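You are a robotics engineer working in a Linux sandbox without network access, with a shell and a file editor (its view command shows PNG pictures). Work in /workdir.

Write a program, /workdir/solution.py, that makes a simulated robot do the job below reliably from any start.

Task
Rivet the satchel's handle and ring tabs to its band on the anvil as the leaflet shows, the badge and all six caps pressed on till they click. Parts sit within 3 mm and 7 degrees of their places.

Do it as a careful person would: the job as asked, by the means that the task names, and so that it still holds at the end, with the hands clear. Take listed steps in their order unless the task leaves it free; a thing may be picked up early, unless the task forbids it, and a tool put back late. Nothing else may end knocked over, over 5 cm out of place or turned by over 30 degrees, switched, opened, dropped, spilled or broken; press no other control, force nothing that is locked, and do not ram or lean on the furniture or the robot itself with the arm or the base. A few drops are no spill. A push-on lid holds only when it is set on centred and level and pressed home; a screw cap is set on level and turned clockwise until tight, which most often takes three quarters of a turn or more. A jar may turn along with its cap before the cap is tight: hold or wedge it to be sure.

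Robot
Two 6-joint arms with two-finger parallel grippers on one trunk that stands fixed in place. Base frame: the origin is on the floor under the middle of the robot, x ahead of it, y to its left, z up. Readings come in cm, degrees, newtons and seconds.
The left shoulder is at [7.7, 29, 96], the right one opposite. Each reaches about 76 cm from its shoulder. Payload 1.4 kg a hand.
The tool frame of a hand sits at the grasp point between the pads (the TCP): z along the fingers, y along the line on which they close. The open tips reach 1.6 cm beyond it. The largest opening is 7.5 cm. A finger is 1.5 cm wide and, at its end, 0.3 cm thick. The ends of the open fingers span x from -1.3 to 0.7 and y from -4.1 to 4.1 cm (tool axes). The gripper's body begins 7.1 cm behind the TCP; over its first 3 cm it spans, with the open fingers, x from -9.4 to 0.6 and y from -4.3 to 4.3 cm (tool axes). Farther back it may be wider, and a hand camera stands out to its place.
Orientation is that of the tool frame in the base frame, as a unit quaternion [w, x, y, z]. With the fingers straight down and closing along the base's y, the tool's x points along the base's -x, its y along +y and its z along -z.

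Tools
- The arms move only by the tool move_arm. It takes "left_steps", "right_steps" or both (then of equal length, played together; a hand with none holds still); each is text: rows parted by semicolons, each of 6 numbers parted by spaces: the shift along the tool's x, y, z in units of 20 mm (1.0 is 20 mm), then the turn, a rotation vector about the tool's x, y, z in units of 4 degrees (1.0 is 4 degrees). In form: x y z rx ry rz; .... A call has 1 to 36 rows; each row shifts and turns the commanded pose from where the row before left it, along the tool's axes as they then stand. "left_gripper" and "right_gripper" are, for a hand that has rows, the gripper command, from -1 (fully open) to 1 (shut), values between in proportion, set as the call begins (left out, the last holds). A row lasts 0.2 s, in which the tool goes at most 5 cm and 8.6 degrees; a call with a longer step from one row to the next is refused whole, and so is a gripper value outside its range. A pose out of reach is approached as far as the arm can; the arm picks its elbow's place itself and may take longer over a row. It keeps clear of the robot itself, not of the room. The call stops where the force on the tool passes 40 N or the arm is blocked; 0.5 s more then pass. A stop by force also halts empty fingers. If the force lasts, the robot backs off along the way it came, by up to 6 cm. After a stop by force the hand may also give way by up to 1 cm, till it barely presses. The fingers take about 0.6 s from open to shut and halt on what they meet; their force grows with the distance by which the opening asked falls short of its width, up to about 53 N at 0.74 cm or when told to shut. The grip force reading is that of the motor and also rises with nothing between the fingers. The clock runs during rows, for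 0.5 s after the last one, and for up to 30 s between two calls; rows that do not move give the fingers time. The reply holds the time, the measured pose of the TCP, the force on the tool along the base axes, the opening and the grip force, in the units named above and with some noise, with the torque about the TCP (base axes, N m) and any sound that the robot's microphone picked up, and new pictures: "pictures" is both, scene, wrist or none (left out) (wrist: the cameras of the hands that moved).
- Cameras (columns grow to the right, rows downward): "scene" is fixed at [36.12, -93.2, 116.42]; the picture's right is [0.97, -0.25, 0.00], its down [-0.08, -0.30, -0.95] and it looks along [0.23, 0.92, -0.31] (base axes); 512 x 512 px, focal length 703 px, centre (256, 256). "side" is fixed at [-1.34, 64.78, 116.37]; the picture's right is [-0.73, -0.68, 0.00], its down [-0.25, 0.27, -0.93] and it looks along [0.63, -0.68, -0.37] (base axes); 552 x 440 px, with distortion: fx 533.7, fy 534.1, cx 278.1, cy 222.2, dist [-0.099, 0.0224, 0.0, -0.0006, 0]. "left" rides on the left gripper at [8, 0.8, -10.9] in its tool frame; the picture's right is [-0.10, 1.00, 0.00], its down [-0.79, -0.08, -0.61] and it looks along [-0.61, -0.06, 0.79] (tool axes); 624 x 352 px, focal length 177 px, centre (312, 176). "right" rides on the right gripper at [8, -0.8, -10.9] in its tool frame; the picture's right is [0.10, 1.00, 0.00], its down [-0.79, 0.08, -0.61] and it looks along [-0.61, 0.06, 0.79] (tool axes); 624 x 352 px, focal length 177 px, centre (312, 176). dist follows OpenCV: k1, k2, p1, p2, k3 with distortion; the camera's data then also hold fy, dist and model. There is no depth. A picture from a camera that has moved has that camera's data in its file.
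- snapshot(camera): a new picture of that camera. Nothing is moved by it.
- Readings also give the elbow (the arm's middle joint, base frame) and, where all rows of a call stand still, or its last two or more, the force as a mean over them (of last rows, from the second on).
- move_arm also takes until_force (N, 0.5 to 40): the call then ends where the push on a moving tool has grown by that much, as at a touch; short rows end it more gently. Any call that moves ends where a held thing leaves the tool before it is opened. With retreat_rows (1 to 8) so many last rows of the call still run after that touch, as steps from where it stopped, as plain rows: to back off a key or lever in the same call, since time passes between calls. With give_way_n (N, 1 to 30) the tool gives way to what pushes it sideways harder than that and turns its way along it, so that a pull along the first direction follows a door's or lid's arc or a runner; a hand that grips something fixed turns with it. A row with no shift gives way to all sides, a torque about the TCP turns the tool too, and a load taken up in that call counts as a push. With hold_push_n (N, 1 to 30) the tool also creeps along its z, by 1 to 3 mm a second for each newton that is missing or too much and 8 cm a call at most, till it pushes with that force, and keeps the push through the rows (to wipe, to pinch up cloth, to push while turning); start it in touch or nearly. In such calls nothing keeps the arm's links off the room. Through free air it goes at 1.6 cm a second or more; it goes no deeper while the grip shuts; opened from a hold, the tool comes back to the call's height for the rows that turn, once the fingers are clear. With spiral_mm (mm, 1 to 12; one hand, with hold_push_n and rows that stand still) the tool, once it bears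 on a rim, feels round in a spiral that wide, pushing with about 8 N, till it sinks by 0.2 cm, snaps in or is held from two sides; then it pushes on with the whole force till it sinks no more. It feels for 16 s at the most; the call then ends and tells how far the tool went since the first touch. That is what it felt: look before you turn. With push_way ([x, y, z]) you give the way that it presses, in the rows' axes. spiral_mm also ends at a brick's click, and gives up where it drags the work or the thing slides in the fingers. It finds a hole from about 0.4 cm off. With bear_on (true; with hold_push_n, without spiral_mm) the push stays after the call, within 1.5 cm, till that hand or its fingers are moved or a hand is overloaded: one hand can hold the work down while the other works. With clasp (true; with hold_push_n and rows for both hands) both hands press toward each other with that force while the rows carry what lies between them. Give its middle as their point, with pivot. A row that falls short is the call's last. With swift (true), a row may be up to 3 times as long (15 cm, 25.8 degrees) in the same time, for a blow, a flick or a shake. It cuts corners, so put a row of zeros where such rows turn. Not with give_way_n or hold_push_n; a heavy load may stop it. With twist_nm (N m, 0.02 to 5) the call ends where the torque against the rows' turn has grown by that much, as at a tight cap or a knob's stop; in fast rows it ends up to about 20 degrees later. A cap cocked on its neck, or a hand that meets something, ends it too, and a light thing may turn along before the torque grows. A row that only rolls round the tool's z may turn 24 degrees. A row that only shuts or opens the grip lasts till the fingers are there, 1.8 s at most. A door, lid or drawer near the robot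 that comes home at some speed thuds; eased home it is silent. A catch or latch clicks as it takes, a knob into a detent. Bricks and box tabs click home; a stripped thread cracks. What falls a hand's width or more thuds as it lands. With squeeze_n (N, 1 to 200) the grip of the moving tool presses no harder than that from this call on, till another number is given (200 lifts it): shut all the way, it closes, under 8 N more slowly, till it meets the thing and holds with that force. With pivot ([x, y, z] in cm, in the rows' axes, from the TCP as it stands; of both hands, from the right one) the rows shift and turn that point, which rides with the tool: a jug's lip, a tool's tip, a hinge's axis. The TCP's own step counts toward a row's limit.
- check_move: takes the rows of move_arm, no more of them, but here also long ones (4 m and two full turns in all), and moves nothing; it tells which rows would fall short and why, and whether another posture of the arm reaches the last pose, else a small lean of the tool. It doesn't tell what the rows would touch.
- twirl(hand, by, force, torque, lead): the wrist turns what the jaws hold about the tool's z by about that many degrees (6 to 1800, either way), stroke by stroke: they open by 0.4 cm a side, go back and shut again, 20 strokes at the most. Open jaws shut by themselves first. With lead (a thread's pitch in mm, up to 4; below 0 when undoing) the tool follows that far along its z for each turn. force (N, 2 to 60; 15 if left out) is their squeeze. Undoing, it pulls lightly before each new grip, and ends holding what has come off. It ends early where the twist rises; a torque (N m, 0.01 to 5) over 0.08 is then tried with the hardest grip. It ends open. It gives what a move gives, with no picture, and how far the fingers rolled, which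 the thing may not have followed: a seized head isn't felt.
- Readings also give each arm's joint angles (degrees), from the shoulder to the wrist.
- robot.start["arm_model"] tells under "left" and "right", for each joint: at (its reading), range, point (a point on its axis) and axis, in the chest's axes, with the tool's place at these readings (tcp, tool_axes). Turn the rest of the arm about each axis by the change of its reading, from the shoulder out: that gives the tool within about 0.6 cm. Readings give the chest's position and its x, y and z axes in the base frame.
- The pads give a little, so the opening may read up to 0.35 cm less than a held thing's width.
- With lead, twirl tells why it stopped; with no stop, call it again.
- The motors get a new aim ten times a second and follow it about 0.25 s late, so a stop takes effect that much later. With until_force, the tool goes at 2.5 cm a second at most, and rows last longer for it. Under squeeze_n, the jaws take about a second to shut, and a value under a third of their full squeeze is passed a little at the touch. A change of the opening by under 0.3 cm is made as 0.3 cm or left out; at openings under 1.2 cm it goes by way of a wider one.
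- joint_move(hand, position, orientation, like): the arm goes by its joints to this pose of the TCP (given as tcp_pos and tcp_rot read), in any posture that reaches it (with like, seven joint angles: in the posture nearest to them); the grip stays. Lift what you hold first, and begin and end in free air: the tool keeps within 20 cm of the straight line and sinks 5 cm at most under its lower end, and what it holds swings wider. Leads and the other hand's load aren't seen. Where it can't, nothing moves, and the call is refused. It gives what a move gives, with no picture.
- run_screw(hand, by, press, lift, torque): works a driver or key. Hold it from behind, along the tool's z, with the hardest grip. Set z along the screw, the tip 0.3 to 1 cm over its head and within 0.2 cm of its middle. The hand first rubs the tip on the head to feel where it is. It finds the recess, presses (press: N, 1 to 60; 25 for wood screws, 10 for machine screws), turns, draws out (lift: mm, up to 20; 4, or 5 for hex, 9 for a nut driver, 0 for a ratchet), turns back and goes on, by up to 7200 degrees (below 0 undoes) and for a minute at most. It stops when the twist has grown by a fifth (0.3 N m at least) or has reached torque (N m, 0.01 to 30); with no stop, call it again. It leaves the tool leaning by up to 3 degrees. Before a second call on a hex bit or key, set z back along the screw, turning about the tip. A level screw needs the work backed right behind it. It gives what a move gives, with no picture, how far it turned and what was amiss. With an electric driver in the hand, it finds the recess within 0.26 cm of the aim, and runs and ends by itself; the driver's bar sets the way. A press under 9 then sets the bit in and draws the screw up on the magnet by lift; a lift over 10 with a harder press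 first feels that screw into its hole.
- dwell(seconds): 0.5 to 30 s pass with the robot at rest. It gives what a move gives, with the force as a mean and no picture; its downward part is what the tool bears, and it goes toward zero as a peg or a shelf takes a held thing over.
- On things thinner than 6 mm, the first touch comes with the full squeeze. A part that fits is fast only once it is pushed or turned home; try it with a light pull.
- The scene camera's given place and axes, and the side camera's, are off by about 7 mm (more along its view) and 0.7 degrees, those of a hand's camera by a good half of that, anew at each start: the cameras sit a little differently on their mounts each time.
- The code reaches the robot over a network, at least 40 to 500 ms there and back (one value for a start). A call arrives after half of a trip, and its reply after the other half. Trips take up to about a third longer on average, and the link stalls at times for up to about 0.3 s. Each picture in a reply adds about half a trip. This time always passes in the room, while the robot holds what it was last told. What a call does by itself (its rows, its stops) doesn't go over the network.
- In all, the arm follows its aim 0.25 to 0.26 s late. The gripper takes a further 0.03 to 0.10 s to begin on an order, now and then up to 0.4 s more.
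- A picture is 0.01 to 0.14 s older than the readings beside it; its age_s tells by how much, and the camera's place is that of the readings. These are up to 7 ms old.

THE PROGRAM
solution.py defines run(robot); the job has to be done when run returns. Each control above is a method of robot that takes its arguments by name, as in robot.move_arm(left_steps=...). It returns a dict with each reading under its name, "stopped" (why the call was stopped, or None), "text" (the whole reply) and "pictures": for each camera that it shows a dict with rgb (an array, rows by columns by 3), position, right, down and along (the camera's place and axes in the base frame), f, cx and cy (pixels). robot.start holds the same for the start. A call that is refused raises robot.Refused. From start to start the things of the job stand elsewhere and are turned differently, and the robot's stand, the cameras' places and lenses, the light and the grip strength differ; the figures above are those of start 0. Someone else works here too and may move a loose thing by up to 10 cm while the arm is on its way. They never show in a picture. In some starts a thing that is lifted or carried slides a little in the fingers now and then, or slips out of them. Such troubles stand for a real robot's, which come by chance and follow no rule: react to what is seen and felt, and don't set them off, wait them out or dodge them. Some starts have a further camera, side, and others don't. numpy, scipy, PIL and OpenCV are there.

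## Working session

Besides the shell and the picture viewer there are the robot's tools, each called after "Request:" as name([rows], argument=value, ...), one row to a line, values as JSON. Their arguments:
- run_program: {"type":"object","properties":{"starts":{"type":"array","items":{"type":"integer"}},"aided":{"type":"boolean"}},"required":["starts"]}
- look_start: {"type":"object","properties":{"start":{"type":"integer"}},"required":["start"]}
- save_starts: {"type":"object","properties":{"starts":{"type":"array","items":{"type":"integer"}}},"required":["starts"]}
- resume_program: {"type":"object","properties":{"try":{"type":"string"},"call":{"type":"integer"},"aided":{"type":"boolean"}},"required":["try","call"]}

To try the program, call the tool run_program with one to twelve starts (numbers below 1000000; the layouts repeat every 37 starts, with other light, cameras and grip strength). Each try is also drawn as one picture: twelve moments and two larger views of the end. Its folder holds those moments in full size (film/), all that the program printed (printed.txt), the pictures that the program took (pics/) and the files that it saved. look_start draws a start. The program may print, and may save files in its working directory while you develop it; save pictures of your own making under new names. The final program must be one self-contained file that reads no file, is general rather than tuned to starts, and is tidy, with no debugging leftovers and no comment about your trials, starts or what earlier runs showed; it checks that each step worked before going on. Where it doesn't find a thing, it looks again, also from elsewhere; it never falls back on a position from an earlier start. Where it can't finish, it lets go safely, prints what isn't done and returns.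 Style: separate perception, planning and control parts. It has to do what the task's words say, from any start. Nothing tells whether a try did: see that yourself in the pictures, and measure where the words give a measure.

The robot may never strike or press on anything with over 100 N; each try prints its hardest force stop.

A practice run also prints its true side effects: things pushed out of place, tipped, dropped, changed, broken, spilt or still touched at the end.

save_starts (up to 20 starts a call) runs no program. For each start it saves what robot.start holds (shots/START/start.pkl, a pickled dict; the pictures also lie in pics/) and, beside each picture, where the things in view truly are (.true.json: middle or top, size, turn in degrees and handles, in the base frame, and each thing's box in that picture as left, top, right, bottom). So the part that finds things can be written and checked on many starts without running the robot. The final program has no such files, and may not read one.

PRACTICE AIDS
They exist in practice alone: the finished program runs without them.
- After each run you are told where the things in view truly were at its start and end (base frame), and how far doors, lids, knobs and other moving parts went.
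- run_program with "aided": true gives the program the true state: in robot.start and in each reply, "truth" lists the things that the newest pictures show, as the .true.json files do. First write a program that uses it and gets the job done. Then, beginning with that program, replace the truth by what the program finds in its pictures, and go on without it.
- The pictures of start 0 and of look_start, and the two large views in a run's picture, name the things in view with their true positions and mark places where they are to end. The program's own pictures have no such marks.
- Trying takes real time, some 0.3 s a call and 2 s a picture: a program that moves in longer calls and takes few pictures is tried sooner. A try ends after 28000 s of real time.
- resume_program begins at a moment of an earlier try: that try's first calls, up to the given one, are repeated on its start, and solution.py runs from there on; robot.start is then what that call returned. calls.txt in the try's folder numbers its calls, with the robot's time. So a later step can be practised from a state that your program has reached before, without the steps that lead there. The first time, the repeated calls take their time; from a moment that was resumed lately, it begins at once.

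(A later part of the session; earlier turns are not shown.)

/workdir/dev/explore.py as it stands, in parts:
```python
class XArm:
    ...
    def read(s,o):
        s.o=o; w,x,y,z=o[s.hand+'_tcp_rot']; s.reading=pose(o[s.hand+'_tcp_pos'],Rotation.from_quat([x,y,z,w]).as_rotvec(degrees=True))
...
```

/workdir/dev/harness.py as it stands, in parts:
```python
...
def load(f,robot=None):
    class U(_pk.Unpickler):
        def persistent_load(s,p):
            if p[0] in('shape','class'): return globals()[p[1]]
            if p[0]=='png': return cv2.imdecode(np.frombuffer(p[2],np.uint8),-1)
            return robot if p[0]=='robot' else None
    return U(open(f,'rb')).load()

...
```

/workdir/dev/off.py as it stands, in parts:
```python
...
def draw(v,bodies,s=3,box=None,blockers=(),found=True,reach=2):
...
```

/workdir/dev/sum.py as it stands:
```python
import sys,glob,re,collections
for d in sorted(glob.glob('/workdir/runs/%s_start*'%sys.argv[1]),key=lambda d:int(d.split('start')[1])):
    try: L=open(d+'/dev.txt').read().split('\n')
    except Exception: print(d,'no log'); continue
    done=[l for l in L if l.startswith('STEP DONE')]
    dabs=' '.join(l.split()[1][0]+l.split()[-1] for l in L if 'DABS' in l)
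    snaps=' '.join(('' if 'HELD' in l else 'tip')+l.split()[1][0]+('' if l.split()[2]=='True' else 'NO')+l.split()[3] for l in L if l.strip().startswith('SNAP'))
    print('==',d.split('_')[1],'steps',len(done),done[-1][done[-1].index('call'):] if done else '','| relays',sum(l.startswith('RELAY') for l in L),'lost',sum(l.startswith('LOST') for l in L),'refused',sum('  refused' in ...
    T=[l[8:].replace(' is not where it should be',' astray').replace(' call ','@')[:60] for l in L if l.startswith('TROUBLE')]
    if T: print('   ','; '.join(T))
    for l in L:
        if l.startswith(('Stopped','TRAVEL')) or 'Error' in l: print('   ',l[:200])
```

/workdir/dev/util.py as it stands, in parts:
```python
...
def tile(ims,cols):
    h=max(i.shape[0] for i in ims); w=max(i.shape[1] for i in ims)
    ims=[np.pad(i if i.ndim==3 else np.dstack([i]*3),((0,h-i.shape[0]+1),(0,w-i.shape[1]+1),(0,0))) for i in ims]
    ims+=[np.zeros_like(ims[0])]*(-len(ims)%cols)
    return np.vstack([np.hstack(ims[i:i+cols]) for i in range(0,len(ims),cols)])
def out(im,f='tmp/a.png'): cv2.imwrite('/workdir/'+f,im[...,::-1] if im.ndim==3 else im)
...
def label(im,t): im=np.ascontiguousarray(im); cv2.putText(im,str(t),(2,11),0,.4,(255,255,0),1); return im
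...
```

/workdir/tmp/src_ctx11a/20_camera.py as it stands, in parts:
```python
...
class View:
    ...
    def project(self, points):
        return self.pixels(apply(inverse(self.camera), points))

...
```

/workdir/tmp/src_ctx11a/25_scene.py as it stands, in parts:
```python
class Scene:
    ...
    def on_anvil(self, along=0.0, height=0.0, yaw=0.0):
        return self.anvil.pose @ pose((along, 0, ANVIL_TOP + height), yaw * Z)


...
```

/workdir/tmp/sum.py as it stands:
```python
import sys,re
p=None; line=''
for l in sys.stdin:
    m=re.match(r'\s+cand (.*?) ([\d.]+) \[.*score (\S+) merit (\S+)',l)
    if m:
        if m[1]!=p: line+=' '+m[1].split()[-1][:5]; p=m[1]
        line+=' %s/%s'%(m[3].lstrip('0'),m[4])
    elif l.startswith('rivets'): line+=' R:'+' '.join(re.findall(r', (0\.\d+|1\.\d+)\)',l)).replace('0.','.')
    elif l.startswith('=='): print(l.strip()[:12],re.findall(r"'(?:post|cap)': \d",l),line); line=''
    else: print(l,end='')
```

```bash
cd /workdir && awk '/STEP DONE the band/{f=1} f' runs/045_start3/dev.txt | grep -v refused | cut -c1-200 | head -130
```

```text
STEP DONE the band at 0.0 cm from the anvil's middle call 297 real 711
PLAN badge at 0.0 cm from  badge [36.   1.1 75.4]->[46.5  9.1 77.2] left cost 2.4 tilt 5->5 az -90->-90 at [-0.3  0.   0.1]
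 seen [ 0.01 -0.06  0.    0.   -0.    0.26] [1.0] None
  belies 27 1.00
 at grasp err [ 0.02 -0.05  0.02 -0.17  0.03 -0.15] [-0.03 -0.21  0.37]
 shut w 1.68 of 1.76 []
  in hand [-0.03  0.01  0.   -0.01  0.   -0.09] w 1.68 None
  belies 25 1.00
  in hand [1.0] [ 0.01  0.01  0.    0.01 -0.11  0.04] w 1.68 None
  in hand [0.96] [ 0.01  0.    0.    0.   -0.06  0.04] w 1.68 None
  in hand [0.96] [ 0.    0.    0.    0.01 -0.17  0.05] w 1.68 None
   dab [-0.09 -0.13 -0.18] seen [-0.06 -0.04 -0.15  0.12  0.41 -0.  ] h 77.26 [-1.3  0.6  1.9]
   levelled [0.01 0.1  0.13] None
  in hand [0.96] [0.01 0.   0.   0.   0.31 0.03] w 1.68 None
   dab [ 0.06 -0.04 -0.04] seen [ 0.06  0.01 -0.03  0.36  0.35 -0.3 ] h 77.39 [-0.8  0.6  2.6]
  in hand [1.0] [0.02 0.   0.   0.   0.29 0.01] w 1.68 None
   dab [ 0.02 -0.03 -0.03] seen [ 0.01 -0.04 -0.03 -0.    0.04 -0.11] h 77.39 [ 0.6 -0.8  4. ]
  in hand [0.96] [ 0.01 -0.   -0.   -0.    0.69  0.  ] w 1.68 None
   dab [ 0.81 -0.18  1.  ] seen [ 0.92 -0.15  1.    0.22 -1.81 -0.09] h 78.41 [ 0.1 -0.9 -0.3] stopped in row 12 (left hand): the force on the tool passed its limit at 40 N (the readings are from afte
  in hand [0.96] [ 0.01 -0.    0.   -0.    0.41  0.  ] w 1.68 None
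  in hand [0.96] [0.01 0.   0.   0.01 0.36 0.02] w 1.68 None
   dab [ 0.03 -0.08 -0.07] seen [ 0.05 -0.13  0.02 -0.59 -0.02 -0.1 ] h 77.39 [-0.2 -0.3  2.6]
   levelled [0.   0.02 0.02] None
  in hand [0.96] [ 0.    0.   -0.    0.01  0.66  0.02] w 1.68 None
   dab [-0.07 -0.08 -0.01] seen [-0.06 -0.09  0.01  0.16 -0.23 -0.05] h 77.40 [-0.9  0.2  2.4]
  in hand [1.0] [ 0.01  0.   -0.    0.01  0.54  0.05] w 1.68 None
   dab [ 0.07 -0.03 -0.01] seen [ 0.08 -0.05  0.01 -0.33 -0.37  0.  ] h 77.40 [-1.  -0.1  2.7]
  in hand [0.96] [ 0.    0.   -0.    0.01  0.55  0.05] w 1.68 None
   dab [ 0.12 -0.01  0.07] seen [ 0.14  0.    0.05 -0.36 -0.29 -0.02] h 77.46 [-1.2  0.6  2.3]
  in hand [0.96] [ 0.    0.   -0.    0.01  0.61  0.05] w 1.68 None
   dab [-0.05 -0.03 -0.03] seen [-0.05 -0.04  0.01 -0.14  0.01 -0.07] h 77.37 [-1.1 -0.1  3. ]
  in hand [0.96] [ 0.    0.01 -0.    0.01  0.69  0.05] w 1.68 None
   dab [0.09 0.14 0.01] seen [ 0.08  0.13  0.01 -0.21 -0.29  0.09] h 77.40 [-0.8  0.1  2.5]
  in hand [0.96] [ 0.    0.   -0.    0.01  0.58  0.07] w 1.68 None
   dab [-0.03 -0.04  0.01] seen [-0.01 -0.02  0.01 -0.4  -0.22  0.09] h 77.40 [ 0.5 -0.1  4.2]
  in hand [0.96] [ 0.    0.   -0.    0.01  0.53  0.06] w 1.68 None
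   dab [ 1.37 -0.53  1.72] seen [ 1.6  -0.53  1.95 -1.34 -3.57 -0.22] h 79.10 [-0.8  0.1  0.4] stopped in row 2 (left hand): the force on the tool passed its limit at 40 N (the readings are from after
  in hand [0.96] [ 0.    0.   -0.    0.01  0.59  0.06] w 1.68 None
  in hand [0.96] [-0.    0.   -0.    0.01  0.63  0.06] w 1.68 None
   dab [-0.37  0.08 -0.42] seen [-0.35  0.09 -0.4   0.25  0.68  0.14] h 76.99 [-0.1  0.3  2.6]
   levelled [0.04 0.25 0.32] None
  in hand [1.0] [ 0.03 -0.    0.   -0.    0.67  0.03] w 1.68 None
   dab [ 0.04 -0.08 -0.03] seen [ 0.08 -0.05  0.04  0.7   0.07  0.11] h 77.37 [-1.5  0.9  3.8]
  in hand [1.0] [ 0.03 -0.    0.   -0.    0.64  0.02] w 1.68 None
   dab [ 0.2   0.03 -0.01] seen [ 0.22  0.07  0.03  0.47 -0.17  0.04] h 77.37 [ 1.  -0.1  4. ]
  in hand [1.0] [ 0.03 -0.    0.   -0.    0.68  0.02] w 1.68 None
   dab [ 0.17 -0.01 -0.01] seen [ 0.17 -0.01  0.03  0.44 -0.11 -0.15] h 77.35 [-0.9  0.4  3.1]
  in hand [1.0] [ 0.03 -0.    0.    0.    0.56  0.03] w 1.68 None
   dab [-0.05 -0.07  0.  ] seen [-0.07 -0.1   0.01  0.26 -0.07 -0.17] h 77.35 [ 0.3 -0.3  4.8]
  in hand [1.0] [ 0.03 -0.    0.    0.    0.62  0.04] w 1.68 None
   dab [ 0.01  0.01 -0.01] seen [0.02 0.03 0.01 0.18 0.06 0.  ] h 77.33 [-1.2  1.2  3.3]
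  in hand [1.0] [ 0.03 -0.    0.    0.    0.59  0.04] w 1.68 None
   dab [-0.07 -0.2   0.02] seen [-0.03 -0.16  0.02  0.12 -0.1  -0.15] h 77.35 [-1.6  0.4  4.2]
  in hand [1.0] [0.03 0.   0.   0.01 0.59 0.06] w 1.68 None
   dab [-0.07 -0.11  0.04] seen [-0.04 -0.06  0.01  0.1  -0.02  0.03] h 77.37 [-0.9  1.1  2.9]
  in hand [1.0] [0.04 0.   0.01 0.02 0.32 0.06] w 1.68 None
   dab [0.07 0.   0.02] seen [ 0.05 -0.01  0.01 -0.12  0.09  0.03] h 77.37 [ 1.  -0.3  3.8]
  in hand [0.96] [0.03 0.   0.   0.01 0.52 0.05] w 1.68 None
  in hand [1.0] [0.03 0.   0.   0.02 0.49 0.06] w 1.68 None
   dab [-0.26 -0.04 -0.06] seen [-0.21 -0.04 -0.02 -0.23  0.02 -0.1 ] h 77.37 [-0.6  0.1  3.3]
   levelled [0.   0.03 0.03] None
  in hand [0.96] [0.02 0.   0.   0.01 0.59 0.04] w 1.68 None
   dab [-0.1  -0.16 -0.01] seen [-0.06 -0.13  0.05  0.31  0.24 -0.2 ] h 77.39 [-1.   0.2  2.6]
  in hand [0.96] [ 0.02  0.   -0.    0.01  0.79  0.05] w 1.68 None
   dab [-0.   0.1  0. ] seen [-0.02  0.08  0.03 -0.01 -0.19 -0.16] h 77.37 [ 1.2 -0.9  5.2]
  in hand [0.96] [ 0.02 -0.   -0.    0.    0.93  0.03] w 1.68 None
   dab [ 0.03 -0.01  0.03] seen [ 0.04 -0.05  0.06 -0.22 -0.37  0.08] h 77.38 [ 0.  -0.4  4.7]
  in hand [0.96] [ 0.02 -0.   -0.   -0.    1.04  0.02] w 1.68 None
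   dab [ 0.06 -0.05  0.03] seen [ 0.05 -0.06  0.04 -0.09 -0.02  0.08] h 77.37 [-1.6  0.8  3.3]
  in hand [0.96] [ 0.01 -0.   -0.01 -0.01  1.28  0.01] w 1.68 None
   dab [0.19 0.12 0.06] seen [ 0.17  0.1   0.06 -0.06  0.04  0.15] h 77.38 [-0.3  0.6  3.8]
  in hand [0.96] [ 0.02 -0.   -0.   -0.01  1.02  0.01] w 1.68 None
   dab [-0.07 -0.19  0.09] seen [-0.01 -0.14  0.06 -0.75 -0.41 -0.06] h 77.41 [ 0.5 -0.4  3.1]
  in hand [0.96] [ 0.01 -0.   -0.01 -0.    1.13  0.03] w 1.68 None
   dab [0.08 0.09 0.06] seen [ 0.08  0.05  0.05 -0.33 -0.25 -0.11] h 77.39 [-0.4  0.5  3.2]
  in hand [0.96] [ 0.01 -0.01 -0.01 -0.02  1.17  0.01] w 1.68 None
   dab [0.04 0.11 0.04] seen [ 0.02  0.08  0.06 -0.13  0.08  0.11] h 77.37 [ 1.2 -0.8  4.1]
TROUBLE the badge does not go into its place call 353
  in hand [0.96] [ 0.01 -0.   -0.01 -0.01  1.12  0.02] w 1.68 None
  in hand [0.96] [ 0.02 -0.   -0.   -0.    0.84  0.04] w 1.68 None
PLAN badge at 0.0 cm from  badge [36.   1.  75.4]->[46.5  9.1 77.2] left cost 2.4 tilt 5->5 az -90->-90 at [-0.3  0.   0.1]
 seen [-0.07 -0.68 -0.    0.   -0.    1.17] [0.78, 0.93, 0.74, 0.7] None
  belies 27 0.93
 at grasp err [-0.11 -0.05  0.05 -0.17 -0.17  0.08] [-0.52  0.52  0.19]
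 shut w 1.68 of 1.76 []
  in hand [-0.04 -0.15  0.   -0.01  0.   -0.11] w 1.68 None
  belies 25 0.52
  in hand [0.68, 1.0, 1.0, 1.0] [ 0.01 -0.    0.19  0.01 16.09 -0.02] w 1.68 None
  in hand [1.0] [-0.02 -0.    0.01  0.01 -1.71 -0.01] w 1.68 None
  in hand [1.0] [-0.02  0.    0.01  0.   -1.69 -0.01] w 1.68 None
   dab [-0.33  0.39 -0.66] seen [-0.36  0.41 -0.67  0.24  1.22  0.22] h 76.74 [0.1 0.4 1.8]
   levelled [0.06 0.52 0.42] None
  in hand [0.82] [ 0.13  0.01  0.05  0.03 -2.65  0.  ] w 1.68 None
   dab [ 0.43 -0.04 -0.05] seen [ 0.47  0.04 -0.07 -3.   -0.08  0.14] h 77.25 [0.4 0.5 2.3]
  DABS badge left 1
 RESULT badge at 0.0 cm from  q 0.50 [ 0.08  0.17  0.44 -4.39 -3.87  2.79] None call 390
PLAN badge at 0.0 cm from  badge [46.9 10.1 77.6]->[46.5  9.1 77.2] left cost 2.8 tilt 10->5 az -87->-90 at [-0.3  0.   0.1]
 seen [ 0.08 -0.57 -0.    0.   -0.    1.17] [0.7, 0.93, 0.78, 0.78] None
  belies 27 0.93
 at grasp err [-0.04 -0.03  0.07  0.1   0.11  0.2 ] [0.02 0.31 0.34]
 shut w 0.00 of 1.76 []
  in hand [ 0.01  0.15 -0.   -0.01  0.01 -0.07] w 0.0 None
TROUBLE a badge is not where it should be call 400
  cand badge 1.4 []
  cand badge 0 [(array([20., -2.]), 0.86), (array([51.,  8.]), 0.68), (array([37., 50.]), 1.43)]
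ANVIL [46.5   9.12 74.  ] 90.3 call 407 cpu 96 mem ['181584', '162248']
STOCK handle(63.1,-4.7,74.0) ring tab(26.8,-10.2,74.0) ring tab(42.0,19.5,74.0) cap(57.9,10.6,74.0) cap(33.7,-4.2,74.0) cap(36.5,9.4,74.0) cap(54.7,7.4,74.0) cap(29.2,-17.4,74.1) cap(38.5,15.2,73.9) b
PLAN badge at 0.0 cm from  badge [37.4 49.7 74. ]->[46.5  9.1 77.2] left cost 4.0 tilt 15->15 az 99->-90 at [0.3 0.  0.3]
 seen [ 0.18  1.12  0.   -0.   -0.    6.11] [0.19, 0.67, 0.65, 0.46] None
  belies 24 0.67
 at grasp err [ 0.06  0.09  0.15  0.03 -0.13  0.09] [-0.35  0.2   6.7 ]
 shut w 2.38 of 1.76 []
  in hand [-0.01  0.08  0.    0.05 -0.    0.26] w 2.38 None
TROUBLE a badge is not where it should be call 424
  cand badge 1.4 []
  cand badge 0 [(array([70., 48.]), 0.49), (array([38., 18.]), 0.66), (array([56., 13.]), 1.04)]
  cand badge 1.4 []
  cand badge 0 [(array([69., 50.]), 1.27), (array([57., 12.]), 0.87), (array([70., 50.]), 1.06)]
  cand badge 1.4 []
  cand badge 0 [(array([72., 46.]), 0.75), (array([71., 49.]), 0.81), (array([78., 53.]), 0.61)]
  cand badge 1.4 []
  cand badge 0 [(array([72., 46.]), 0.75), (array([71., 49.]), 0.79), (array([75., 53.]), 0.79)]
  cand badge 1.4 [(array([38.,  2.]), 0.48)]
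  cand badge 0 [(array([72., 46.]), 0.78), (array([71., 49.]), 0.79), (array([75., 53.]), 0.78)]
  cand badge 1.4 []
  cand badge 0 [(array([72., 46.]), 0.79), (array([71., 49.]), 0.84), (array([74., 52.]), 0.73)]
  cand badge 1.4 []
  cand badge 0 [(array([72., 46.]), 0.8), (array([71., 49.]), 0.82), (array([74., 52.]), 0.77)]
  cand badge 1.4 []
  cand badge 0 [(array([72., 46.]), 0.8), (array([71., 49.]), 0.82), (array([74., 52.]), 0.77)]
```

```bash
cd /workdir && cat tmp/b2.py tmp/b3.py tmp/kick.py tmp/lg.py; ls runs/045_start3/v | awk -F. '$1>=300 && $1<=395' | tr '\n' ' '
```

```text
exec(open('/workdir/dev/off.py').read())
ims=[]
for n in map(int,sys.argv[2:]):
    S=load('/workdir/runs/%s/v/%04d.pkl'%(sys.argv[1],n)); v=S['v']; sc=S['sc']
    ims.append(label(draw(v,[S['held']] if S['held'] else [],s=1,blockers=sc.bodies()),n))
out(tile(ims,2))
exec(open('/workdir/dev/off.py').read())
ims=[]
for n in map(int,sys.argv[2:]):
    S=load('/workdir/runs/%s/v/%04d.pkl'%(sys.argv[1],n)); v=S['v']; sc=S['sc']; h=S['held']
    P=outer_frame(v,h)[:3,3]; near=sorted([b for b in sc.placed if b.shape is POST],key=lambda b:norm(b.place-P))[:1]
    c=v.project(P); ims.append(label(draw(v,[h]+near,s=5,blockers=[],box=(c[0]-30,c[1]-35,c[0]+30,c[1]+25)),n))
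    T={k:min([t for t in S['truth'] if k in t['name']],key=lambda t:norm(np.array(t['centre'])-P),default=None) for k in ('cap','post')}
    print(n,'est',P,near and near[0].place,[(t['centre'],t['tilt']) for t in T.values() if t])
out(tile(ims,4))
import glob,sys,re
for d in sorted(sum([glob.glob('/workdir/runs/%s_start*'%r) for r in sys.argv[1:]],[])):
    T=open(d+'/log.txt').read().split('## ')[1:]
    for i,t in enumerate(T):
        if 'passed its lim' in t or 'blocked' in t:
            L=t.split('\n'); print(d[-11:],L[0][:70],'|',[l[:230] for l in L if 'stopped' in l or 'heard' in l or 'stops so' in l])
import sys,re
d,lo,hi,hand=sys.argv[1],int(sys.argv[2]),int(sys.argv[3]),sys.argv[4]
T=open('/workdir/runs/%s/log.txt'%d).read().split('## ')[1:]
for t in T:
    n=int(t.split()[0])
    if lo<=n<=hi:
        L=t.split('\n'); g=lambda k:next((l.split(':',1)[1].strip() for l in L if l.startswith(k)),'')
        print(L[0][:90],'|',g('time_s'),g(hand+'_tcp_pos'),g(hand+'_ft_force'),g(hand+'_grip_width'),g(hand+'_grasp_force'),[l[:100] for l in L[1:] if l and not l.startswith(('left','right','chest','time','stops so'))])
0300.pkl 0302.pkl 0305.pkl 0307.pkl 0310.pkl 0312.pkl 0313.pkl 0314.pkl 0315.pkl 0318.pkl 0320.pkl 0321.pkl 0322.pkl 0323.pkl 0324.pkl 0325.pkl 0326.pkl 0327.pkl 0330.pkl 0332.pkl 0333.pkl 0334.pkl 0335.pkl 0336.pkl 0337.pkl 0338.pkl 0339.pkl 0340.pkl 0343.pkl 0345.pkl 0346.pkl 0347.pkl 0348.pkl 0349.pkl 0350.pkl 0351.pkl 0352.pkl 0353.pkl 0356.pkl 0359.pkl 0367.pkl 0369.pkl 0373.pkl 0375.pkl 0378.pkl 0380.pkl 0381.pkl 0386.pkl 0388.pkl 0390.pkl 0393.pkl 0395.pkl 
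```

```bash
cd /workdir && python3 tmp/b2.py 045_start3 312 314 315 320 326 327 332 333; python3 tmp/lg.py 045_start3 311 333 left | cut -c1-330
```

```text
311 move_arm {}  | 929.3 [47.07, 8.01, 79.51] [0.2, 0.0, 0.2] 1.68 29.6 []
312 move_arm {'pictures': 'wrist'}  | 932.6 [46.96, 8.12, 78.81] [-0.8, 0.2, 2.3] 1.68 28.9 []
313 move_arm {'pictures': 'wrist'}  | 936.8 [47.47, 7.91, 78.78] [-0.6, -0.1, 2.8] 1.68 28.8 []
314 move_arm {'pictures': 'wrist'}  | 940.8 [47.51, 7.92, 78.79] [0.2, -0.3, 3.6] 1.68 29.5 []
315 move_arm {'pictures': 'wrist'}  | 944.2 [48.28, 7.63, 79.85] [0.1, -0.9, -0.3] 1.68 29.5 ['stopped in row 12 (left hand): the force on the tool passed its limit at 40 N (the readings are from']
316 move_arm {}  | 946.3 [46.23, 8.54, 78.92] [0.4, 0.2, 0.1] 1.68 29.2 []
317 move_arm {}  | 947.7 [46.48, 8.49, 79.08] [0.3, -0.1, -0.6] 1.68 28.8 []
318 move_arm {'pictures': 'wrist'}  | 949.0 [46.71, 8.33, 79.14] [0.7, 0.5, -0.2] 1.68 29.6 []
319 move_arm {}  | 950.7 [46.91, 8.28, 79.19] [1.3, -0.1, -0.7] 1.68 29.3 []
320 move_arm {'pictures': 'wrist'}  | 954.0 [47.07, 8.25, 78.8] [-1.1, 0.4, 3.6] 1.68 29.1 []
321 move_arm {'pictures': 'wrist'}  | 958.1 [47.44, 8.1, 78.79] [0.5, 0.8, 2.5] 1.68 29.2 []
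322 move_arm {'pictures': 'wrist'}  | 962.0 [47.45, 8.11, 78.79] [-0.8, 0.7, 2.8] 1.68 28.9 []
323 move_arm {'pictures': 'wrist'}  | 966.1 [47.64, 7.91, 78.86] [0.1, 0.3, 2.4] 1.68 29.1 []
324 move_arm {'pictures': 'wrist'}  | 970.0 [47.36, 8.19, 78.76] [-1.9, 0.9, 3.2] 1.68 29.0 []
325 move_arm {'pictures': 'wrist'}  | 973.9 [47.29, 8.08, 78.79] [-0.2, 0.3, 1.4] 1.68 28.8 []
326 move_arm {'pictures': 'wrist'}  | 978.0 [47.47, 8.09, 78.79] [0.5, 0.2, 3.8] 1.68 29.3 []
327 move_arm {'pictures': 'wrist'}  | 979.6 [48.8, 7.64, 80.56] [-0.8, 0.1, 0.4] 1.68 29.2 ['stopped in row 2 (left hand): the force on the tool passed its limit at 40 N (the readings are from ']
328 move_arm {}  | 981.9 [45.73, 8.89, 78.44] [1.3, 0.3, 0.3] 1.68 29.1 []
329 move_arm {}  | 983.4 [46.22, 8.57, 78.7] [0.0, -1.0, -0.9] 1.68 29.6 []
330 move_arm {'pictures': 'wrist'}  | 984.7 [46.6, 8.34, 78.88] [-0.5, 0.1, -0.4] 1.68 29.4 []
331 move_arm {}  | 986.5 [46.85, 8.27, 78.88] [0.7, -0.7, -0.1] 1.68 29.1 []
332 move_arm {'pictures': 'wrist'}  | 989.8 [46.68, 8.19, 78.36] [0.4, 0.6, 2.3] 1.68 28.9 []
333 move_arm {'pictures': 'wrist'}  | 994.2 [47.55, 7.66, 78.35] [-1.3, 0.3, 3.5] 1.68 28.9 []
```

View /workdir/tmp/a.png

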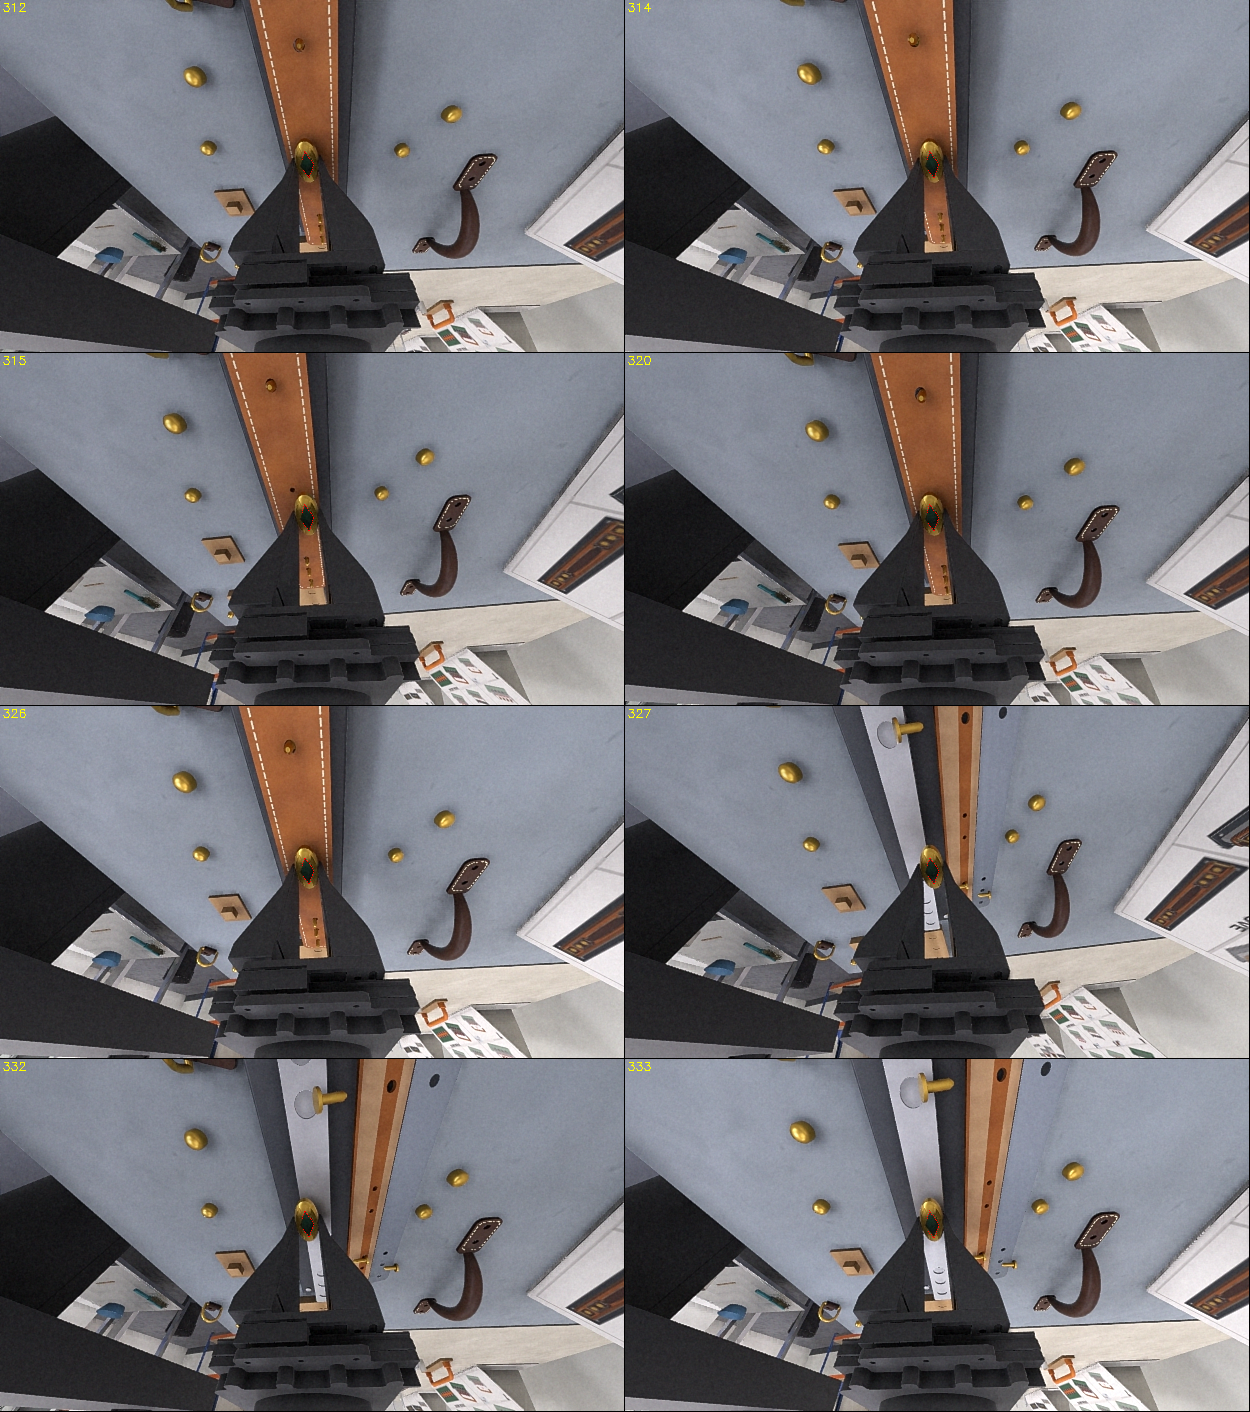

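```bash
cd /workdir && python3 tmp/kick.py 03[2-9] 04[0-5] | cut -c1-330; grep -h -B3 "passed its limit" runs/04[0-5]_start*/dev.txt | cut -c1-200 | head -80
```

```text
  in hand [0.94, 1.0, 1.0, 0.94] [-0.08  0.    0.1  -0.   -0.11  0.03] w 1.67 None
  in hand [0.94, 0.94, 1.0, 0.94] [-0.19  0.01  0.28  0.02 -0.24  0.03] w 1.67 None
  in hand [1.0] [ 0.01  0.01 -0.01  0.03 -0.19  0.02] w 1.67 None
   dab [-0.06  0.21  0.54] [ 0.6 -0.3  0.2] j [ 0.05 -0.69  0.44 -0.11 -0.36 -0.03] stopped in row 11 (right hand): the force on the tool passed its limit at 40 N (the readings are from after the stop
--
   dab [ 0.18  0.1  -0.02] [-0.8  0.8  2.4] j [-0.38 -0.02  0.05 -0.3  -0.29 -0.06]
   dab [0.15 0.05 0.  ] [ 1.2 -0.3  4. ] j [-0.26 -0.28  0.46 -0.71 -0.2  -0.04]
   dab [ 0.13  0.07 -0.01] [-0.1  0.1  2.7] j [-0.25 -0.33  0.59 -0.77 -0.2  -0.19]
   dab [ 0.24 -0.14  0.28] [-0.1  0.3 -0.2] j [-0.06 -0.24 -0.32  0.01 -0.09 -0.03] stopped in row 2 (left hand): the force on the tool passed its limit at 40 N (the readings are from after the stop);
--
   levelled [0.   0.01 0.01] None
   dab [0.25 0.13 0.02] [0.9 0.2 3.1] j [-0.36  0.29 -0.57  0.32 -0.1  -0.04]
   dab [0.22 0.01 0.02] [-0.7  0.2  1.8] j [-0.18  0.05 -0.11 -0.28 -0.01  0.02]
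   dab [-0.05  0.06  0.12] [-0.3 -0.7  0.3] j [-0.02 -0.26  0.19  0.01  0.08  0.46] stopped in row 14 (left hand): the force on the tool passed its limit at 40 N (the readings are from after the stop)
--
   dab [ 0.03  0.01 -0.01] [-0.8  1.1  2.9] j [-0.02 -0.08  0.19 -0.22  0.01 -0.18]
  in hand [1.0] [-0.01  0.    0.01 -0.    0.13  0.02] w 1.67 None
  in hand [1.0] [-0.   -0.    0.01 -0.01  0.06  0.02] w 1.67 None
   dab [ 1.14 -0.2   1.41] [-1.5 -0.3  0.6] j [-0.06 -1.65  0.01 -0.93  0.78 -0.41] stopped in row 10 (left hand): the force on the tool passed its limit at 40 N (the readings are from after the stop)
--
   dab [-1.74  1.15  0.16] [-23.9   7.   23. ] j [ 1.88 -0.36 -5.77 16.35  5.76 -3.88]
   dab [-1.6   0.86  0.18] [-25.4   7.2  24.2] j [ 2.04  0.29 -7.81 18.64  5.64 -4.31]
   dab [-1.48  1.12  0.23] [-26.    7.6  24.2] j [ 1.89  0.69 -9.1  20.42  6.06 -4.73]
   dab [-2.46  1.74  0.27] [-0.1  0.3  0.1] j [  1.84   0.18 -10.72  27.09   5.51  -5.26] stopped in row 12 (left hand): the force on the tool passed its limit at 40 N (the readings are from after the
--
   dab [-1.68  1.58 -0.03] [-20.8   6.9  20.6] j [ 1.21 -1.03 -3.24 13.03  4.89 -3.26]
   dab [-1.84  1.56  0.04] [-25.    8.2  24. ] j [ 1.7  -0.26 -6.18 17.72  6.09 -4.19]
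   dab [-1.71  1.32  0.07] [-27.1   8.2  25.6] j [ 1.93  0.59 -8.77 20.78  6.45 -4.39]
   dab [-2.38  2.33  0.13] [-0.7  1.3  0.8] j [  1.8    0.4  -10.03  25.99   7.45  -5.  ] stopped in row 14 (left hand): the force on the tool passed its limit at 41 N (the readings are from after the
--
   dab [-0.03  0.08  0.01] seen [-0.14  0.21 -0.01 -0.08  0.43 -0.19] h 77.44 [ 0.  -0.6  4.6]
  MAP 17 True 0.306 -0.238 -0.2 -0.006 -0.01 [36.69  3.86]
  in hand [0.9] [ 0.01  0.    0.01  0.1  -0.11  0.49] w 1.68 None
   dab [ 0.16 -0.19  0.47] seen [ 0.04 -0.08  0.42 -0.84 -0.31 -0.94] h 77.90 [-0.2 -4.3 21. ] stopped in row 15 (left hand): the force on the tool passed its limit at 40 N (the readings are from afte
--
   dab [ 0.14  0.06 -0.07] seen [ 0.07  0.1  -0.07 -0.2   0.13  0.35] h 77.38 [ 0.4 -0.7  4. ]
  MAP 0 True 0.035 -0.042 0.3 -0.069 -0.07 [46.49  8.85]
  in hand [1.0] [0.02 0.   0.04 0.02 0.23 0.09] w 1.67 None
   dab [ 0.01 -0.22  1.19] seen [-0.16 -0.45  1.28 -0.57 -0.41  0.12] h 78.65 [-1.5  0.5  1.3] stopped in row 2 (left hand): the force on the tool passed its limit at 40 N (the readings are from after
--
   dab [ 0.05  0.05 -0.06] seen [ 0.07  0.03 -0.09 -0.36 -0.16 -0.  ] h 77.26 [-0.1 -0.6  3. ]
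  MAP 13 True -0.198 -0.015 -0.0 -0.140 -0.09 [56.54  3.96]
  in hand [0.97] [-0.05 -0.   -0.02  0.05  0.16 -0.09] w 3.83 None
   dab [ 0.81 -0.31  1.49] seen [ 0.88 -0.55  1.68 -1.47 -2.55  0.11] h 78.82 [ 0.6 -0.1  0.2] stopped in row 20 (left hand): the force on the tool passed its limit at 44 N (the readings are from afte
--
  in hand [1.0] [0.02 0.   0.   0.   0.29 0.01] w 1.68 None
   dab [ 0.02 -0.03 -0.03] seen [ 0.01 -0.04 -0.03 -0.    0.04 -0.11] h 77.39 [ 0.6 -0.8  4. ]
  in hand [0.96] [ 0.01 -0.   -0.   -0.    0.69  0.  ] w 1.68 None
   dab [ 0.81 -0.18  1.  ] seen [ 0.92 -0.15  1.    0.22 -1.81 -0.09] h 78.41 [ 0.1 -0.9 -0.3] stopped in row 12 (left hand): the force on the tool passed its limit at 40 N (the readings are from afte
--
  in hand [0.96] [ 0.    0.   -0.    0.01  0.58  0.07] w 1.68 None
   dab [-0.03 -0.04  0.01] seen [-0.01 -0.02  0.01 -0.4  -0.22  0.09] h 77.40 [ 0.5 -0.1  4.2]
  in hand [0.96] [ 0.    0.   -0.    0.01  0.53  0.06] w 1.68 None
   dab [ 1.37 -0.53  1.72] seen [ 1.6  -0.53  1.95 -1.34 -3.57 -0.22] h 79.10 [-0.8  0.1  0.4] stopped in row 2 (left hand): the force on the tool passed its limit at 40 N (the readings are from afterTraceback (most recent call last):
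  File "/workdir/tmp/kick.py", line 3, in <module>
    T=open(d+'/log.txt').read().split('## ')[1:]
      ~~~~^^^^^^^^^^^^^^
FileNotFoundError: [Errno 2] No such file or directory: '/workdir/runs/032_start4/log.txt'
```

```bash
cd /workdir && ls runs/045_start10/v | awk -F. '$1>=295 && $1<=320' | tr '\n' ' '; cat > tmp/z1.py <<'E'
exec(open('/workdir/dev/off.py').read())
# zoom on a place on the anvil: RUN along half n...
ims=[]; al=float(sys.argv[2]); h=int(sys.argv[3])
for n in map(int,sys.argv[4:]):
    S=load('/workdir/runs/%s/v/%04d.pkl'%(sys.argv[1],n)); v=S['v']; sc=S['sc']
    c=np.clip(v.project(sc.on_anvil(al,.6)[:3,3]),h,[624-h,352-h]); s=max(1,300//(2*h))
    ims.append(label(draw(v,[],s=s,box=(c[0]-h,c[1]-h,c[0]+h,c[1]+h)),n))
out(tile(ims,4))
E
python3 tmp/z1.py 045_start10 0 37 $(ls runs/045_start10/v | awk -F. '$1>=296 && $1<=313 {print $1+0}'); python3 dev/sum.py 042 | grep "==" | cut -c1-200
```

```text
0295.pkl 0298.pkl 0300.pkl 0301.pkl 0306.pkl 0308.pkl 0310.pkl 0313.pkl 0316.pkl 0318.pkl 0320.pkl == start0 steps 8 call 880 real 4997 | relays 3 lost 0 refused 0 | dabs p2 p2 p1 p8 p3 p1 p5 p4 p1 p5 p3 s4 s14 b1 | snaps 
        if s.n==LIMIT: raise RuntimeError('call limit')
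== start1 steps 0  | relays 0 lost 0 refused 0 | dabs p4 p4 | snaps 
== start2 steps 7 call 506 real 2507 | relays 1 lost 0 refused 0 | dabs p5 p7 p2 p5 p12 p5 s4 b1 b2 | snaps 
        if s.n==LIMIT: raise RuntimeError('call limit')
== start3 steps 7 call 423 real 2027 | relays 1 lost 0 refused 0 | dabs p2 p10 p5 p5 p1 p3 s25 b4 b1 r1 r1 h17 | snaps tipb29
        if s.n==LIMIT: raise RuntimeError('call limit')
== start4 steps 5 call 475 real 3132 | relays 0 lost 0 refused 0 | dabs p4 p2 p9 p2 p3 p8 p3 p5 p2 s9 b2 | snaps 
        if s.n==LIMIT: raise RuntimeError('call limit')
== start5 steps 6 call 332 real 1422 | relays 1 lost 0 refused 0 | dabs p2 p4 p3 p15 p8 p2 s2 s5 b1 | snaps 
        if s.n==LIMIT: raise RuntimeError('call limit')
== start8 steps 5 call 822 real 6845 | relays 2 lost 0 refused 0 | dabs p4 p1 p2 p2 p13 p1 p2 s6 | snaps 
        if s.n==LIMIT: raise RuntimeError('call limit')
== start9 steps 14 call 874 real 5776 | relays 0 lost 0 refused 0 | dabs p2 p2 p2 p1 p5 p10 s5 b1 b1 b9 r2 r1 h1 c21 c1 c2 c3 c9 c2 | snaps tipb29 c25 c20 c33 c20 c20 c20
== start16 steps 11 call 773 real 4644 | relays 3 lost 0 refused 0 | dabs p10 p2 p3 p1 p13 p5 p1 p16 s1 b1 b1 b3 r1 r1 h2 c21 c1 c13 c1 | snaps tipb20 c20 c20 c20 cNO39 tipcNO20
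        if s.n==LIMIT: raise RuntimeError('call limit')
== start21 steps 2 call 646 real 4475 | relays 0 lost 0 refused 0 | dabs p4 p3 p10 p1 p25 p8 p1 p10 p18 p2 p13 p8 p1 p2 p10 | snaps 
        if s.n==LIMIT: raise RuntimeError('call limit')
== start25 steps 7 call 829 real 5747 | relays 4 lost 0 refused 0 | dabs p3 p1 p1 p4 p5 p4 p5 s5 b10 b3 b2 r1 | snaps tipb25
== start31 steps 10 call 893 real 6489 | relays 0 lost 0 refused 0 | dabs p13 p26 p7 p2 p2 p5 | snaps 
        if s.n==LIMIT: raise RuntimeError('call limit')
```

View /workdir/tmp/a.png

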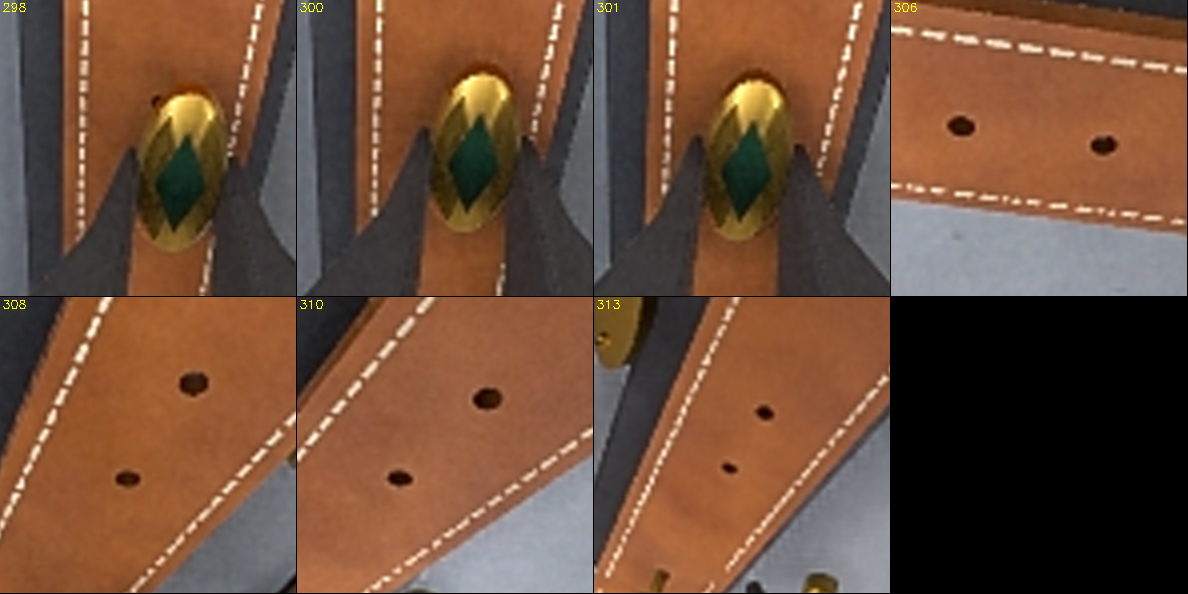

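```bash
cd /workdir && python3 tmp/lg.py 045_start10 298 306 right | cut -c1-250; python3 tmp/b2.py 045_start10 306 308 310 313; ls runs | grep -E "04[13]"; ls dev tmp/*.py | tr '\n' ' '; grep -h "MAP" runs/043_start*/dev.txt | wc -l
```

```text
298 move_arm {'pictures': 'wrist'}  | 916.1 [42.13, -6.21, 79.61] [0.3, -0.3, 0.3] 1.68 28.1 []
299 move_arm {}  | 918.0 [42.17, -6.27, 79.21] [0.5, 0.0, 0.2] 1.68 27.9 []
300 move_arm {'pictures': 'wrist'}  | 921.3 [42.16, -6.22, 78.88] [0.2, 0.0, 4.1] 1.68 28.1 []
301 move_arm {'pictures': 'wrist'}  | 925.7 [42.63, -5.85, 78.76] [0.2, 0.2, 4.4] 1.68 28.3 []
302 move_arm {'right_gripper': 0.31199999999999994}  | 927.9 [42.71, -5.89, 78.79] [1.0, 0.2, 0.6] 2.58 0.0 []
303 move_arm {}  | 928.7 [42.42, -5.86, 78.88] [-0.9, 0.1, -0.9] 2.58 0.0 ['stopped in row 1 (right hand): the force on the tool passed its limit at 40 N (the readings are from']
304 check_move {}  |      ['every row is in reach']
305 move_arm {}  | 930.3 [42.42, -5.87, 82.56] [0.2, -0.3, -0.3] 2.58 0.1 []
306 move_arm {'right_gripper': -0.33333333333333326, 'pictures': 'wrist'}  | 935.6 [46.41, -6.05, 81.31] [-0.3, -0.2, 0.4] 4.98 0.0 []
041_start0
041_start1
043_start0
043_start21
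043_start8
tmp/a1.py tmp/a2.py tmp/a3.py tmp/a4.py tmp/a5.py tmp/a6.py tmp/a7.py tmp/a8.py tmp/a9.py tmp/an.py tmp/b1.py tmp/b2.py tmp/b3.py tmp/drift.py tmp/e1.py tmp/e2.py tmp/e3.py tmp/e4.py tmp/e5.py tmp/fd.py tmp/ff.py tmp/h1.py tmp/h2.py tmp/h3.py tmp/h4.py tmp/kick.py tmp/lay.py tmp/lay2.py tmp/lg.py tmp/lg2.py tmp/mk.py tmp/mk2.py tmp/mkH.py tmp/p2.py tmp/p3.py tmp/p4.py tmp/plan.py tmp/ps.py tmp/r1.py tmp/res.py tmp/s1.py tmp/sl.py tmp/sum.py tmp/t.py tmp/t1.py tmp/t2.py tmp/t3.py tmp/t4.py tmp/t5.py tmp/t6.py tmp/t7.py tmp/t8.py tmp/t9.py tmp/v.py tmp/z1.py  dev: asm.py base.py cal.py closeups.py dbg.py dims.py explore.py harness.py hop.py kin.py lint.py mont.py off.py old_job.py old_parts.py rect.py sfm.py sub.py sum.py survey1.py trunk.py util.py x1.py x2.py x3.py x4.py x5.py x6.py x7.py x8.py xlib.py 0
```

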